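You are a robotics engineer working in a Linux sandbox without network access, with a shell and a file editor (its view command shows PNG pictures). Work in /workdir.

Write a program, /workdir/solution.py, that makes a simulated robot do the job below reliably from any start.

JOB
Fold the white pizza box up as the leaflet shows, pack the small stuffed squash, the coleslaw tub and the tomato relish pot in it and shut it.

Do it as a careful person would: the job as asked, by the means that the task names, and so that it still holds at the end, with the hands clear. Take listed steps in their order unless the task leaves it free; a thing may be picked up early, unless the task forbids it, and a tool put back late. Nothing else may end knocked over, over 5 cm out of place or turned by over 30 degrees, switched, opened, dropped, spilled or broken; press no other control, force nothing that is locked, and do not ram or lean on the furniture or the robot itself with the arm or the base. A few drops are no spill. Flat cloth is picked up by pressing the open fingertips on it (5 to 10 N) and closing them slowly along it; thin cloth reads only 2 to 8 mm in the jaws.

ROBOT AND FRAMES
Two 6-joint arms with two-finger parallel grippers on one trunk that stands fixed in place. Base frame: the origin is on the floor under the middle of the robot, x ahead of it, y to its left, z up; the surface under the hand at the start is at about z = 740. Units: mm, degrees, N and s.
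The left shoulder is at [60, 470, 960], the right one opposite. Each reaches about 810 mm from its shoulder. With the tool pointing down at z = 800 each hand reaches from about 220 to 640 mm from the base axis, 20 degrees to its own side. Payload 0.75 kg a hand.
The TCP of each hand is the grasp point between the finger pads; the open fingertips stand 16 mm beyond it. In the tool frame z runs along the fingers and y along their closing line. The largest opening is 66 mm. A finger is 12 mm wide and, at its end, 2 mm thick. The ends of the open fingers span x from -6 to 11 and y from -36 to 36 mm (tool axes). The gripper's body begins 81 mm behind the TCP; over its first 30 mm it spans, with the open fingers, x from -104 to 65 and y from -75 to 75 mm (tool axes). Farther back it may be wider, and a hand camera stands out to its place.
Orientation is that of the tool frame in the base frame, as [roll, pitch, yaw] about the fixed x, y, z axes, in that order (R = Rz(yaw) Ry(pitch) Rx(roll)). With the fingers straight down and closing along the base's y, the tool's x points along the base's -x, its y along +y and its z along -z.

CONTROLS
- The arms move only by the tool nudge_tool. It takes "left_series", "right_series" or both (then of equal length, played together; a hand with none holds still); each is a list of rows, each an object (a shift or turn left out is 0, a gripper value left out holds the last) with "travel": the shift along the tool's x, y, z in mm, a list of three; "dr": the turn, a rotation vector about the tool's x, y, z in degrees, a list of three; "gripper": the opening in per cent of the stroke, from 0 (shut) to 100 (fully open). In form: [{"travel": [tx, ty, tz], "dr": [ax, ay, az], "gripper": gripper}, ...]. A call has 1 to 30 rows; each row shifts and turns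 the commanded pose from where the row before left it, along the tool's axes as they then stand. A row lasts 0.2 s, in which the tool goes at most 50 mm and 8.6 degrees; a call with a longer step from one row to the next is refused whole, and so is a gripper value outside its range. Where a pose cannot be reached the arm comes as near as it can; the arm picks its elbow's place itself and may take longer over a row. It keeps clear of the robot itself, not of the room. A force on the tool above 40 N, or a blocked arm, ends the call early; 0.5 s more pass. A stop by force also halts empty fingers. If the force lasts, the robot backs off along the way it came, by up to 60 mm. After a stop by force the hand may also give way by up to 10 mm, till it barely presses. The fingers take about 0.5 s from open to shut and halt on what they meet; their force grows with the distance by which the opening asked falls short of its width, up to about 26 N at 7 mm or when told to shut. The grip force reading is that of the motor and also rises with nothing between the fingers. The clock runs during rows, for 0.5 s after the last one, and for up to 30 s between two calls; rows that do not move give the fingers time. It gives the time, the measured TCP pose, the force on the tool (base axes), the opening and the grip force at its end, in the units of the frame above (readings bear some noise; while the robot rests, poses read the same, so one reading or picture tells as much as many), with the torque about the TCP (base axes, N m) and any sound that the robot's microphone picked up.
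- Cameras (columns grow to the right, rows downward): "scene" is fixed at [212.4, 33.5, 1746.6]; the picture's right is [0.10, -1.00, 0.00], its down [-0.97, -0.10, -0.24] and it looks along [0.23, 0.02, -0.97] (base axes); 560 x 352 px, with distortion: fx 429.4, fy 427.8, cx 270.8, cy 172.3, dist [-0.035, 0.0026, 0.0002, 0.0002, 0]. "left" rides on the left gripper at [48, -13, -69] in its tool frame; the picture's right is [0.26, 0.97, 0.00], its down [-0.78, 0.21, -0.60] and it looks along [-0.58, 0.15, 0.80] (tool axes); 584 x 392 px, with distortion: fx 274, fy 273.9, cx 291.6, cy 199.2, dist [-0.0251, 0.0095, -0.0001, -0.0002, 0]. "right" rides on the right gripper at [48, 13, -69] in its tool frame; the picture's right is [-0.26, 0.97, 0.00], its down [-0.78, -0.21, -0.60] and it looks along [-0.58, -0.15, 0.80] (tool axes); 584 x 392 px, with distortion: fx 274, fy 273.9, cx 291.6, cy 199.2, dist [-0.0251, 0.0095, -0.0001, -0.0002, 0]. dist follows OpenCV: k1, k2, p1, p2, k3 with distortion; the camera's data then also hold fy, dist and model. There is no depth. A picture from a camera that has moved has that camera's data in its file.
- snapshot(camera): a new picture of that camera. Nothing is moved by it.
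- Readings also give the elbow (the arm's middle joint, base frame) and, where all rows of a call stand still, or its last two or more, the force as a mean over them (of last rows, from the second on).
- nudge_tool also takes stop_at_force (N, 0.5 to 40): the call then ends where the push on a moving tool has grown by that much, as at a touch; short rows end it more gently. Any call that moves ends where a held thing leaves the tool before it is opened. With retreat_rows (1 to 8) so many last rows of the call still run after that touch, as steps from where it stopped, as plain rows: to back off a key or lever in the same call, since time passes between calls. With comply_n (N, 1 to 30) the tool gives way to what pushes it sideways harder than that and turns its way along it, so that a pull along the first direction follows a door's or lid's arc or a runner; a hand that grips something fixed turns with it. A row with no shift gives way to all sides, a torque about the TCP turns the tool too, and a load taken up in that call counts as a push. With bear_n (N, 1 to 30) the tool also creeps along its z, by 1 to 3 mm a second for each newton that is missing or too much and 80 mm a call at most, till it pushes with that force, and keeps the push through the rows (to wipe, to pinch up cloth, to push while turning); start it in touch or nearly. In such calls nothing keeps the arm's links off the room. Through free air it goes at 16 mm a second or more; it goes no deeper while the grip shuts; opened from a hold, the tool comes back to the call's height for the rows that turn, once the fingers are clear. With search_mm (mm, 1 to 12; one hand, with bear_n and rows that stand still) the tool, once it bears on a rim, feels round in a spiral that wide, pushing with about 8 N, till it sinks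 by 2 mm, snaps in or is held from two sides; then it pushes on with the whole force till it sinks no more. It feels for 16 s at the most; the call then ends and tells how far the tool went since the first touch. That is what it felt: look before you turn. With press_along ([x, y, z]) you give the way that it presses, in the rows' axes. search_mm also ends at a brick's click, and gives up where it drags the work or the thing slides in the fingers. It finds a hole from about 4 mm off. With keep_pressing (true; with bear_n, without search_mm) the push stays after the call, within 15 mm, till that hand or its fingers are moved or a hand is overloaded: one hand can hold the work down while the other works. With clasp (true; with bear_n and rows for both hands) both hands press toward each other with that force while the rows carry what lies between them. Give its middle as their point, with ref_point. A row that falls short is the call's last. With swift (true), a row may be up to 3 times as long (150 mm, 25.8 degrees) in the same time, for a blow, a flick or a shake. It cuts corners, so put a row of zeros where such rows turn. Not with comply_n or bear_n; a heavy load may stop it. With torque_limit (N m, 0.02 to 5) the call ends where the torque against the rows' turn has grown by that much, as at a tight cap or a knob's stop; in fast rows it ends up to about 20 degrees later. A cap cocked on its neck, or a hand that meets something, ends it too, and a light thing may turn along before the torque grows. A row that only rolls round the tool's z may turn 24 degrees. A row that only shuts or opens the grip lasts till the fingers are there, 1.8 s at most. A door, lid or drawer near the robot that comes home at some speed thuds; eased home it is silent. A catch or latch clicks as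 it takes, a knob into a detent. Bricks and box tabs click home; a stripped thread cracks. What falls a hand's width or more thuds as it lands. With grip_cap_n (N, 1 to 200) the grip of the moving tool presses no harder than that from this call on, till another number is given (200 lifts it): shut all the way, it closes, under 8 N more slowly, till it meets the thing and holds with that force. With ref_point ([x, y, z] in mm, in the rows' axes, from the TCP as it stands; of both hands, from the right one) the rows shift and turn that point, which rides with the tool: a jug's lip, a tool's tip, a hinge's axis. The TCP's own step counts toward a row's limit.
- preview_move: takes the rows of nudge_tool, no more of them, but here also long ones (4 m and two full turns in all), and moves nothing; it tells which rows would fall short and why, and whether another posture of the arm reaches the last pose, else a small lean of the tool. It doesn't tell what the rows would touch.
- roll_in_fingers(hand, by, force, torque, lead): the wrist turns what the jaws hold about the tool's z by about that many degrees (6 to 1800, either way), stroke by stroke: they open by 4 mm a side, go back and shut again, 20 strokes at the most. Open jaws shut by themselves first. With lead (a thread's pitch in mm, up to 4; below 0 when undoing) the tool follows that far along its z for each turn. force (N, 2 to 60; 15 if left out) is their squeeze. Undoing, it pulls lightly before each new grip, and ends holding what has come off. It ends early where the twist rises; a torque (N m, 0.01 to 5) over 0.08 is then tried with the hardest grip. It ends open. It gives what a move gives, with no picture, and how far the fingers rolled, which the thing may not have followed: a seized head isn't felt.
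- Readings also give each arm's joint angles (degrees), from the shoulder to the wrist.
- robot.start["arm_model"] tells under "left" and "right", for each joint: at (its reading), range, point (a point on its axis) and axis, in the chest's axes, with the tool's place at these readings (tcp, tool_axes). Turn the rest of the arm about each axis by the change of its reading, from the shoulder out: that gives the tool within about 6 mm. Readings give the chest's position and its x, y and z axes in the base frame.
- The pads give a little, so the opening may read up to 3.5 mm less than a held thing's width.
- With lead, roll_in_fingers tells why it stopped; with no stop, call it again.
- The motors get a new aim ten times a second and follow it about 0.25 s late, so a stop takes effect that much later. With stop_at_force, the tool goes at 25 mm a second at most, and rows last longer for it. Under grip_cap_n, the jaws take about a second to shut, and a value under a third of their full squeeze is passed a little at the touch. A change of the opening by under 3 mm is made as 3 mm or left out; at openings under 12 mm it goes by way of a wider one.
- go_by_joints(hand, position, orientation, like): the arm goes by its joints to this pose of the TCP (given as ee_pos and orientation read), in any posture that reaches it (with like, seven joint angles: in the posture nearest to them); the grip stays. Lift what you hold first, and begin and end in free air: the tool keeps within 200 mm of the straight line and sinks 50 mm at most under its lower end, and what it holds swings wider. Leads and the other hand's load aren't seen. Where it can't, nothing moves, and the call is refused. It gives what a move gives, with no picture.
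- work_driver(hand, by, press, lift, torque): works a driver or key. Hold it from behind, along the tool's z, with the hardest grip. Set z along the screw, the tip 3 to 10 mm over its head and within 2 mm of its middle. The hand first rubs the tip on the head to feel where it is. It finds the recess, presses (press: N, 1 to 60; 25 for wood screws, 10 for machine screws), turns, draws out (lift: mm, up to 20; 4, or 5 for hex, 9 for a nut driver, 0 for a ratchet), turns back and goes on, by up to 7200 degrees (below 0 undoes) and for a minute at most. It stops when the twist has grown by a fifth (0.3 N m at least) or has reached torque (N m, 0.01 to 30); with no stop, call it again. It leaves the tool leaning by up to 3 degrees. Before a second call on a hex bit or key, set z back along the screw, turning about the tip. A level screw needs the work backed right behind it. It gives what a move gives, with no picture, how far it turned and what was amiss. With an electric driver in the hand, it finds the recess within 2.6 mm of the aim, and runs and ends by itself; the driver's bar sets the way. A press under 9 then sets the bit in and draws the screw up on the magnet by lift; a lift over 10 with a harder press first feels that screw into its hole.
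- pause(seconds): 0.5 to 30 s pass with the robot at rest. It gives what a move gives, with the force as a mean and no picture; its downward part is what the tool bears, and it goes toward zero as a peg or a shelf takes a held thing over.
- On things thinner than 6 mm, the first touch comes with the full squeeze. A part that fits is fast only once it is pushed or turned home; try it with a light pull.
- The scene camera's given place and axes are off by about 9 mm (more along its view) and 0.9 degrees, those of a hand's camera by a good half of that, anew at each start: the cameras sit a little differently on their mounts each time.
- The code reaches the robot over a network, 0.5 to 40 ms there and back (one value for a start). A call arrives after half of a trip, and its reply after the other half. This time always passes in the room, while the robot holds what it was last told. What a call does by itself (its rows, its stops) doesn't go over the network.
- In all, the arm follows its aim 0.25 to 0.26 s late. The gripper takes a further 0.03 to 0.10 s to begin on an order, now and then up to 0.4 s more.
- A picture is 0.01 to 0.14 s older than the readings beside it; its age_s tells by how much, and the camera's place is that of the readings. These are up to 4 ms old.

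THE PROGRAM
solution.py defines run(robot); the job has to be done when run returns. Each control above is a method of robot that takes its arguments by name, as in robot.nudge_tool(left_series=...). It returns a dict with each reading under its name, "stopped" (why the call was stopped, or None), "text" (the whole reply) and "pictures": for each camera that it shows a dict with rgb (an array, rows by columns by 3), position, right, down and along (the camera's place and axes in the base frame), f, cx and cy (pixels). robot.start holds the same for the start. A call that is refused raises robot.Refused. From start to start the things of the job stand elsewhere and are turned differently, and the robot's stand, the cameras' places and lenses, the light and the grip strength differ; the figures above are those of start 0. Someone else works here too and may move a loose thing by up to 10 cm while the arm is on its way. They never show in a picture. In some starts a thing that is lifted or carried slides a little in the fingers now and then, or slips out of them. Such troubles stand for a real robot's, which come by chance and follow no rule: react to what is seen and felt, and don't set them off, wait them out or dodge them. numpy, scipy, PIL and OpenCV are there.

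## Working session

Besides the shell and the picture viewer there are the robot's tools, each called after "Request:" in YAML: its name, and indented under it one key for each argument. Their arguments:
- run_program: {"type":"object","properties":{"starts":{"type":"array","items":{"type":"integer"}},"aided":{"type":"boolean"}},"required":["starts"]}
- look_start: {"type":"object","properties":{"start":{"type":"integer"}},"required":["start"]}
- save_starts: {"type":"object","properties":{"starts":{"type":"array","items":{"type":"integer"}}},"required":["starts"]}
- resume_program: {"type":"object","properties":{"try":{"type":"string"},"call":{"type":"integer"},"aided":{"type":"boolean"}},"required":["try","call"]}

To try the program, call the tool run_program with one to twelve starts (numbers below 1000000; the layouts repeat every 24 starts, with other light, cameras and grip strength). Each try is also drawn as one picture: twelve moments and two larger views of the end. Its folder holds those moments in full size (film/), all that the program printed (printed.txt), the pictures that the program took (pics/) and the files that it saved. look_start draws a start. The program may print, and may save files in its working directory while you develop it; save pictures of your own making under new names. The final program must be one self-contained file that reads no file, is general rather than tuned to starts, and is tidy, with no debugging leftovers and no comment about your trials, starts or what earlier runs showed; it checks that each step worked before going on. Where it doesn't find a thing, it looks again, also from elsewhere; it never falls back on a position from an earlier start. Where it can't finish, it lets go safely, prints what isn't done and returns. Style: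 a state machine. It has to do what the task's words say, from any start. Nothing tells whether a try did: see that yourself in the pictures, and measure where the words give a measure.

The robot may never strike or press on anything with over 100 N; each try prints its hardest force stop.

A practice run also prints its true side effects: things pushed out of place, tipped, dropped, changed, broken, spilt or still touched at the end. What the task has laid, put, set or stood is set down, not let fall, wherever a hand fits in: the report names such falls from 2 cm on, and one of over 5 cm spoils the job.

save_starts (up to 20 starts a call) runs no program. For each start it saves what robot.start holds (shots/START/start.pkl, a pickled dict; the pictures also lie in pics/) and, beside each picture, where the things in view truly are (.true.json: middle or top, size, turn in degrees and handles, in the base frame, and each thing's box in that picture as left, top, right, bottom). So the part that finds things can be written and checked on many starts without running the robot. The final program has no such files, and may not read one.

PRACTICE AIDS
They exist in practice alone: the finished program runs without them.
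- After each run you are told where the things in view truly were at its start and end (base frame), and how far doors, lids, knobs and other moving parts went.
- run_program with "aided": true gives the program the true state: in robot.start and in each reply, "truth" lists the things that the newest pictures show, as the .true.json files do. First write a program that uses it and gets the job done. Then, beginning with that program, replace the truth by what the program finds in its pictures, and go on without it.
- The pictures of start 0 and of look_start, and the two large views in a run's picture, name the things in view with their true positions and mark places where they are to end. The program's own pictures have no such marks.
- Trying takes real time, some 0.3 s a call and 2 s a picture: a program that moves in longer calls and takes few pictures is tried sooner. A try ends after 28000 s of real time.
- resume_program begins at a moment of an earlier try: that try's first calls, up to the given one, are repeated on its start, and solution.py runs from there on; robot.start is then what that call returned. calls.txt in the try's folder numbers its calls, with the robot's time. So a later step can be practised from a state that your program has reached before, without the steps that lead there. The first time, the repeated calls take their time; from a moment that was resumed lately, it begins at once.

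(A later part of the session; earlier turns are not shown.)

```bash
cd /workdir; cat src/f_work.py
```

```text
# ---------------------------------------------------------------- the workplace

# Doubts for a look: of the box's place and yaw, and of the camera's height and tilt.
HELD, NUDGED, LOST = (6, 2, .5, .5), (14, 4, 2, .5), (50, 14, 2, .5)
FROM_ABOVE = (14, 4, 10, 1), (110, 24, 10, 1)
ENOUGH, AMPLE = 25, 50  # mm to spare
BOARD = 10
TABLE_MIDDLE = vec(480, 40, TABLE)
# Places for a look at the box: heading from the arm's own, distance, height, tilt and roll.
VIEWPOINTS = ((30, 130, 170, -10, 0), (-30, 100, 170, -10, 0), (90, 100, 150, 0, 0), (40, 0, 95, 0, -35), (-50, 0, 95, 0, 35),
              (-90, 60, 150, 0, 0), (0, 160, 130, 15, 0), (30, 170, 140, 20, -20), (0, 130, 100, 25, 25),
              (-30, 170, 140, 20, 20), (-15, 130, 100, 25, -25), (0, 210, 180, 0, 0), (15, 220, 160, 5, -25))


class Step:
    """Something to do to the box. For planning it names its hands' key waypoints, by side, in the box's frame."""
    side = 1  # of the hand that begins
    keys = more_keys = {}
    spots = ()  # where fingertips bear, which has to be on the table
    DRIFTS = (0,)  # of the box toward its back

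    def margin(self, work, places):
        margins = [work.room.leeway(work.hands[side], ways, places) for side, ways in (*self.keys.items(), *self.more_keys.items())]
        if self.spots:
            margins.append(work.room.footing(self.spots, places) + 12)
        return np.min(margins, 0)


class Drag(Step):
    """Press on the middle of the flat blank and draw it over the table."""
    PRESS, STEERS = 9, False

    def __init__(self, heading, tilt=0):
        self.way, self.effort = Way(vec(0, -72, CARD), lean(heading, tilt)), 190 + 10 * tilt
        self.keys, self.spots = {1: [self.way]}, [self.way.point]

    def carry(self, work, path):
        hand = work.right
        work.approach(hand, self.way.shifted(Z * 80))
        work.glide(hand, work.placed([self.way.shifted(Z * 8)]))
        work.touch(hand, self.way._replace(push=-Z * self.PRESS))
        onward = unit(np.gradient([box.centre for box in path], axis=0) + 1e-6)
        work.move(hand, [self.way.placed(box)._replace(push=self.PRESS * (.45 * pull - Z)) for box, pull in zip(path, onward)], step=25)
        work.box = path[-1]
        work.withdraw(hand, [self.way, self.way.shifted(Z * 80)])


class Slide(Step):
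    """Pinch a wall that stands and steer the box by it."""
    STEERS = True

    def __init__(self, side, point, across):
        self.side, self.way, self.effort = side, Way(point, frame(-Z, across), 24), 130 if side > 0 else 500
        self.keys = {side: [self.way, self.way.shifted(Z * 60)]}

    def carry(self, work, path):
        hand, above = work.hands[self.side], self.way.shifted(Z * 60)._replace(width=OPEN)
        pinched = self.way._replace(width=4, grip=0)
        work.approach(hand, above)
        work.home_in(hand, work.placed([self.way.shifted(Z * 34)]), within=2.5)
        work.glide(hand, work.placed([self.way]))
        work.move(hand, work.placed([pinched] * 3), grip_cap_n=200)
        if 1 < hand.opening < 12:
            work.move(hand, [pinched.shifted(Z).placed(box) for box in path], step=25)
            work.box = path[-1]
        work.withdraw(hand, [self.way.shifted(Z)] * 2 + [self.way.shifted(Z * 34), above])


class Workplace(Body):
    """The robot together with what it knows of the box and the room."""

    def __init__(self, robot):
        super().__init__(robot)
        self.box = Box(vec(420, -150, TABLE), 0)
        self.room = self.scene_camera = None
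        self.setbacks = 0  # in a row; each leads to another of the options for a step
        self.items, self.packed = {}, {}  # foods on the table, and in the box and its frame
        self.vacated, self.misses = [], []  # where packed foods stood, and false sightings

    # -- seeing

    def scene_view(self, picture):
        given = vec(*picture["position"]), squared_up(np.array([picture[k] for k in ("right", "down", "along")]).T)
        return View(picture, *(self.scene_camera or given), self.box.centre)

    @staticmethod
    def hand_view(hand, picture, joints=None):
        (tcp, axes), (eye, lens) = hand.pose(joints), hand.camera
        return View(picture, tcp + axes @ eye, axes @ lens, tcp)

    def fit(self, view, doubts, shapes=()):
        """The best fit to a view of the box as it is known, or of the shapes that it may have; None without a good one.

        The search widens until a fit is convincing.
        """
        shapes = [shape._replace(doubts=np.maximum(shape.doubts, np.where(CARRIED @ np.abs(shape.angles) > 8, 2, .7)))
                  for shape in shapes or [self.box]]
        fits = []
        for doubt in doubts:
            fits += filter(Fit.good, (locate(view, shape, doubt) for shape in shapes))
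            if any(fit.share > .75 for fit in fits):
                break
        return max(fits, key=lambda fit: fit.score, default=None)

    def see(self, hand, doubts=(NUDGED, LOST), shapes=()):
        """Bring the box, and the hand's height and tilt, up to date from its camera; tells whether that worked."""
        view = self.hand_view(hand, self.picture(hand.name))
        fit = self.fit(view, doubts, shapes)
        if fit:
            self.box = fit.box
            hand.raised(fit.view.pivot[2] - view.pivot[2])
            hand.twist = fit.view.axes @ view.axes.T @ hand.twist
        return fit

    def align(self, hand, shapes):
        """Make a hand agree with the other one about where the box is."""
        known = self.box
        if self.see(hand, shapes=shapes):
            tcp = hand.pose()[0]
            apart = known.at(*self.box.local(tcp)) - tcp
            if norm(apart) > 15:
                raise Setback("the box was not where it had been")
            hand.amends, hand.twist = hand.amends + apart, known.axes @ self.box.axes.T @ hand.twist
            self.box = self.box._replace(centre=known.centre, yaw=known.yaw)

    def decide(self, hand, shapes):
        """Of the shapes that the box may now have, take the one that the pictures bear out best."""
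        self.box = shapes[0]
        for way in [None, *itertools.islice(self.viewpoints(hand, max(map(self.ceiling, shapes))), 3)]:
            if way:
                self.travel(hand, way, max(map(self.ceiling, shapes)))
            best = self.fit(self.hand_view(hand, self.picture(hand.name)), [NUDGED], shapes)
            if best and best.share > .72 and best.score > 25:
                self.box = best.box
                return
        self.find(hand)

    def see_from_above(self):
        """Look for the box with the fixed camera, with both hands out of the way."""
        self.park(self.hands.values(), self.ceiling())
        picture = self.picture("scene")
        return self.fit(self.scene_view(picture), FROM_ABOVE), picture

    def moved_meanwhile(self):
        """Glance at the box from above, with the hands where they are; tells whether it is somewhere else now."""
        fit = self.fit(self.scene_view(self.picture("scene")), FROM_ABOVE)
        moved = fit and fit.share > .7 and (norm(fit.box.centre - self.box.centre) > 12 or abs(fit.box.yaw - self.box.yaw) > 6)
        if moved:
            self.box = self.box._replace(centre=fit.box.centre, yaw=fit.box.yaw)
        return moved

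    def viewpoints(self, hand, top=0):
        """Waypoints from which a hand sees the box from different sides, with its wrist in different postures."""
        target = self.box.at(0, -30, 0)
        bearing, top = atand(*(target - SHOULDER[hand.side])[1::-1]), max(top, self.ceiling())
        for swing, back, height, tilt, roll in VIEWPOINTS:
            heading = bearing + swing * hand.side
            ahead = vec(cosd(heading), sind(heading), 0)
            way = Way(target - back * ahead + Z * max(height, top + 10), turn(ahead * roll * hand.side) @ lean(heading, tilt))
            clear = self.room is None or self.room.clearance(hull_of(way)).min() > 15
            if clear and hand.spare(way.tcp()[None], way.axes[None]) > 8 and way.point[0] > PLATFORM_FRONT + 50:
                yield way

    def find(self, hand, unsure=()):
        """Look for the box from other viewpoints, then from above, until it is found and these creases are known."""
        for way in itertools.islice(self.viewpoints(hand), 3):
            self.travel(hand, way, self.ceiling())
            if self.see(hand) and all(self.box.doubts[panel] < 4 for panel in unsure):
                return
        fit = self.see_from_above()[0]
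        if not fit:
            self.box = self.box._replace(doubts=np.where(self.box.angles > 5, np.maximum(self.box.doubts, 8), 2))
            raise Setback("the box is not to be seen")
        self.box = fit.box

    def spot(self, hand, item):
        """Look for a food with a hand's camera near where it stood, and note where it stands."""
        view = self.hand_view(hand, self.picture(hand.name))
        return self.note(view, self.seek(view, item.food, item.foot, 120))

    def seek(self, view, food, near=TABLE_MIDDLE, reach=400):
        """The likeliest place of a food, other than where another one stands or where it was sought in vain."""
        taken = ([self.box.at(*item.foot) for other, item in self.packed.items() if other != food]
                 + [item.foot for other, item in self.items.items() if other != food])
        return Spotter(view, food).best(vec(*near[:2], TABLE + BOARD), reach, self.misses + taken, self.box)

    def note(self, view, item):
        """Take a likely sighting as known, standing in the box, on the bare table or on the board."""
        if item.score < item.food.likely:
            return None
        around = view.pixels(item.seated(TABLE).foot + Spotter.ROUND * (item.food.width / 2 + 12))
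        bare = np.mean(view.sample(view.green, around[None]) > .55) > .4
        self.items[item.food] = item.seated(TABLE + (CARD if self.box.holds(item.foot) else 0 if bare else BOARD))
        return self.items[item.food]

    def lose(self, food):
        self.items.pop(food, None)

    def doubt(self, item):
        """Take a sighting to have been false, and look afresh for all the food."""
        self.items, self.misses = {}, self.misses + [item.foot]

    def check_packing(self):
        """From above, a food that shows better elsewhere than in its place is not packed after all."""
        self.park(self.hands.values(), self.ceiling())
        view = self.scene_view(self.picture("scene"))
        for food, packed in list(self.packed.items()):
            item, in_place = self.seek(view, food), self.seek(view, food, self.box.at(*packed.foot), 24)
            if not self.box.holds(item.foot) and item.score > in_place.score + .15 and self.note(view, item):
                del self.packed[food]

    def find_food(self, foods):
        """Look for these foods from above, then with the hands' cameras across the table."""
        self.park(self.hands.values(), self.ceiling())
        view = self.scene_view(self.picture("scene"))
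        for food in foods:
            self.note(view, self.seek(view, food))
        for side, heading, far in ((-1, -50, 370), (-1, -25, 370), (-1, -40, 270), (-1, -65, 450), (1, 55, 400), (1, 25, 370)):
            if all(food in self.items for food in foods):
                return
            hand, ahead = self.hands[side], vec(cosd(heading), sind(heading), 0)
            self.park([self.hands[-side]], self.ceiling())
            self.travel(hand, Way(SHOULDER[side] + far * ahead + Z * 30, lean(heading, -10)), 250)
            view = self.hand_view(hand, self.picture(hand.name))
            for food in foods:
                if food not in self.items:
                    self.note(view, self.seek(view, food, SHOULDER[side] + (far + 110) * ahead, 260))
        if any(food not in self.items for food in foods):
            self.misses = []
            raise Setback("some of the food is not to be seen")

    # -- calibration

    def survey(self):
        """Find the blank, calibrate the right arm and the fixed camera on it, and map the table."""
        self.scene_camera = None
        before = self.see_from_above()[0]
        if not before:
            self.box = self.box.moved(self.box.axes @ vec(0, 40, 0))
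            self.find(self.right)
            raise Setback("the box is not to be seen from above")
        self.box = before.box
        views = self.calibrate(self.right) + [self.look_behind()]
        known, self.box = self.box, before.box
        after, picture = self.see_from_above()
        if not after or norm(after.box.centre - before.box.centre) > 6:
            raise Setback("the box was moved")
        view, self.box = after.view.carried(after.box, known), known
        self.scene_camera = view.eye, view.axes
        self.room = Room(known, views + [view, self.scene_view(self.robot.start["pictures"]["scene"])])

    def look_behind(self):
        """A view of the table beyond the lid, where the fixed camera's picture may end."""
        hand, target = self.right, self.box.at(30, -480, 0)
        heading = np.clip(atand(*(target - SHOULDER[1])[1::-1]), -50, 0)
        self.travel(hand, Way(target + vec(-130 * cosd(heading), -130 * sind(heading), 250), lean(heading, -10)), 200)
        return self.hand_view(hand, self.picture(hand.name))

    def calibrate(self, hand):
        """Find a camera's mount and its arm's joint offsets from pictures of the box. Returns their views."""
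        shots = []
        for way in itertools.islice(self.viewpoints(hand), 6):
            self.travel(hand, way, max(self.ceiling(), 95))
            shots.append((hand.joints, self.picture(hand.name)))
        agreed, camera = max((camera_mount(hand.side, picture) for _, picture in shots),
                             key=lambda result: result[0], default=(0, None))
        if agreed < .7:
            raise Setback(f"the {hand.name} fingers are not to be made out")
        hand.camera, sightings = camera, []
        for joints, picture in shots:
            view = self.hand_view(hand, picture, joints)
            expected = self.box._replace(doubts=np.minimum(self.box.doubts, 1.5))
            fit = max((locate(view.nudged(0, tilt), expected, (16, 3, 6, 3))
                       for tilt in itertools.product((-4, 0, 4), repeat=2)), key=lambda fit: fit.score)
            fit = refine(fit.view, fit.box._replace(angles=expected.angles, doubts=expected.doubts / 2), fit.box,
                         (30, 10, 30, 10), (4, 3, 2))
            if fit.good():
                sightings.append((joints, fit))
        if len(sightings) < 3:
            raise Setback(f"the {hand.name} camera does not show the box well enough")
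        self.box = hand.calibrate(sightings, self.box, known=self.room is not None)
        return [fit.view.carried(fit.box, self.box) for _, fit in sightings]

    # -- working at the box

    def placed(self, ways):
        return [way.placed(self.box) for way in ways]

    def enlist(self, side):
        """Have a hand calibrated, and the other one out of its way."""
        self.park([self.hands[-side]], self.ceiling())
        if not self.hands[side].calibrated:
            self.calibrate(self.hands[side])

    def ceiling(self, box=None):
        """A height at which the fingertips pass over the box and the food."""
        return max(75, outline_of(box or self.box)[:, 2].max() + 22)

    def approach(self, hand, way, shapes=()):
        """Take a hand to a waypoint over the box and look there."""
        aimed = way.placed(self.box)
        self.travel(hand, aimed, self.ceiling())
        if not self.see(hand, shapes=shapes):
            self.find(hand)
            self.travel(hand, aimed, self.ceiling())
        if norm(way.placed(self.box).point - aimed.point) > 22:
            raise Setback("the box was not where it had been")

    def withdraw(self, hand, ways, bent=()):
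        """Leave the box along the waypoints and look at what has become of it, and of these creases."""
        ways = self.placed(ways)
        if not self.move(hand, ways + ways[-1:], free=True):
            self.glide(hand, ways[-1:] * 2)
        if not self.see(hand) or any(self.box.doubts[panel] > 4 for panel in bent):
            self.find(hand, bent)

    def expect(self, panel, angle, beside=()):
        """Allow for a crease having been bent to rest at about this angle, or less, and for its neighbours yielding."""
        before = self.box.angles[panel]
        self.box = self.box.bent(panel, (before + 3 * angle) / 4, 4 + .4 * abs(angle - before))
        for other in beside:
            self.box = self.box.bent(other, self.box.angles[other], 5)

    def touch(self, hand, way):
        """Press a fingertip on the card at a waypoint, which tells the hand's true height."""
        way = way.placed(self.box)
        self.move(hand, [way._replace(push=NOWHERE), way])
        hand.raised(way.point[2] - hand.tip(way.finger)[2])

    # -- planning

    def margins(self, options, places):
        return np.array([step.margin(self, places) for step in options])

    def scope(self, options, places):
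        """The options' margins, with room for the box itself to drift."""
        berths = [self.room.berth(self.box, places, drift) + (2 if drift else 14) for drift in options[0].DRIFTS]
        return np.minimum(self.margins(options, places), np.min(berths, 0))

    def choose(self, tasks, later=()):
        """A step that has room for one of the tasks, each a list of options. The box is moved if there is none."""
        for _ in range(4):
            margins = [self.scope(options, Places.of(self.box))[:, 0] for options in tasks]
            best = max(margin.max() for margin in margins)
            if best >= ENOUGH or not self.make_room(tasks, later, best):
                break
        if best < 0:
            return None
        options, margin = next(pair for pair in zip(tasks, margins) if pair[1].max() >= min(best, ENOUGH))
        ranked = [index for index in np.argsort(-np.minimum(margin, AMPLE), kind="stable") if margin[index] >= min(best, ENOUGH)]
        return options[ranked[self.setbacks % len(ranked)]]

    def carriers(self):
        """The ways in which the box can be moved in its present shape."""
        angles = self.box.angles
        walls = [(vec(sx * (SIDE_X + 27 * cosd(angles[side])), y, 28), X) for sx, side in SIDES.items()
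                 if angles[side] > 65 for y in ((40,) if angles[BACK] > 15 else (0, -40, 40))]
        if front_locked(self.box):
            walls += [(vec(x, WALL_Y - 3, 28), Y) for x in (-10, -55)]
        slides = [Slide(side, point, across * way_round) for side in self.hands for point, across in walls for way_round in (1, -1)]
        return slides + [Drag(heading) for heading in (90, 0, -90) if angles[BACK] < 15] + [Drag(45, 33)] * (not walls)

    def make_room(self, tasks, later, margin):
        """Move the box toward where the tasks have more room than this margin; tells whether there is such a place."""
        carriers = self.carriers()
        places = Places.around(self.box, any(carrier.STEERS for carrier in carriers))
        berth = self.room.berth(self.box, places)
        passable = berth > min(0, berth[0] - 3)
        places, berth = places.some(passable), berth[passable]
        count = len(berth)
        effort, previous = self.roads(carriers, places)
        now, afterwards = ([np.clip(self.scope(options, places).max(0), -20, AMPLE) for options in group]
                           for group in (tasks, later))
        best = np.max(now, 0)
        remote = np.maximum(norm((places.centres - (400, -170, TABLE)) * (1.5, 1, 1)) - 130, 0)
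        worth = (2 * best + .3 * sum(now) + .25 * sum(afterwards) + .5 * np.minimum(berth, 30)
                 - .035 * effort[:count] - .12 * remote)
        worth[(best < max(margin, 0) + 6) | (berth < 0)] = -np.inf
        if not np.isfinite(worth.max()):
            return False
        nodes = [worth.argmax()]
        while previous[nodes[0]] > 0:
            nodes.insert(0, previous[nodes[0]])
        leg = places.some(np.array(list(itertools.takewhile(lambda node: node >= count, nodes))) % count)
        for values in (*leg, *leg):
            values[1:-1] = (values[:-2] + values[1:-1] + values[2:]) / 3
        carrier = carriers[nodes[0] // count - 1]
        self.enlist(carrier.side)
        carrier.carry(self, [self.box._replace(centre=centre, yaw=yaw) for centre, yaw in zip(*leg)])
        return True

    def roads(self, carriers, places):
        """The least effort to get the box to each place, and the way there. Each carrier adds a layer of nodes."""
        count, (a, b, apart) = len(places.yaws), places.neighbours()
        links = []
        for layer, (carrier, margin) in enumerate(zip(carriers, self.margins(carriers, places)), 1):
            strain, held = 1 + np.clip(30 - margin, 0, 25) / 10, np.flatnonzero(margin > 8)
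            road = (margin[a] > 8) & (margin[b] > 8) & (carrier.STEERS | (np.abs(places.yaws[a] - places.yaws[b]) < 1))
            links += [(held, held + layer * count, carrier.effort + 30 * strain[held]),
                      (a[road] + layer * count, b[road] + layer * count, 1 + (apart * (strain[a] + strain[b]) / 2)[road])]
        first, second, effort = map(np.concatenate, zip(*links))
        graph = csr_matrix((effort, (first, second)), shape=(count * (len(carriers) + 1),) * 2)
        return csgraph.dijkstra(graph, directed=False, indices=0, return_predecessors=True)
```

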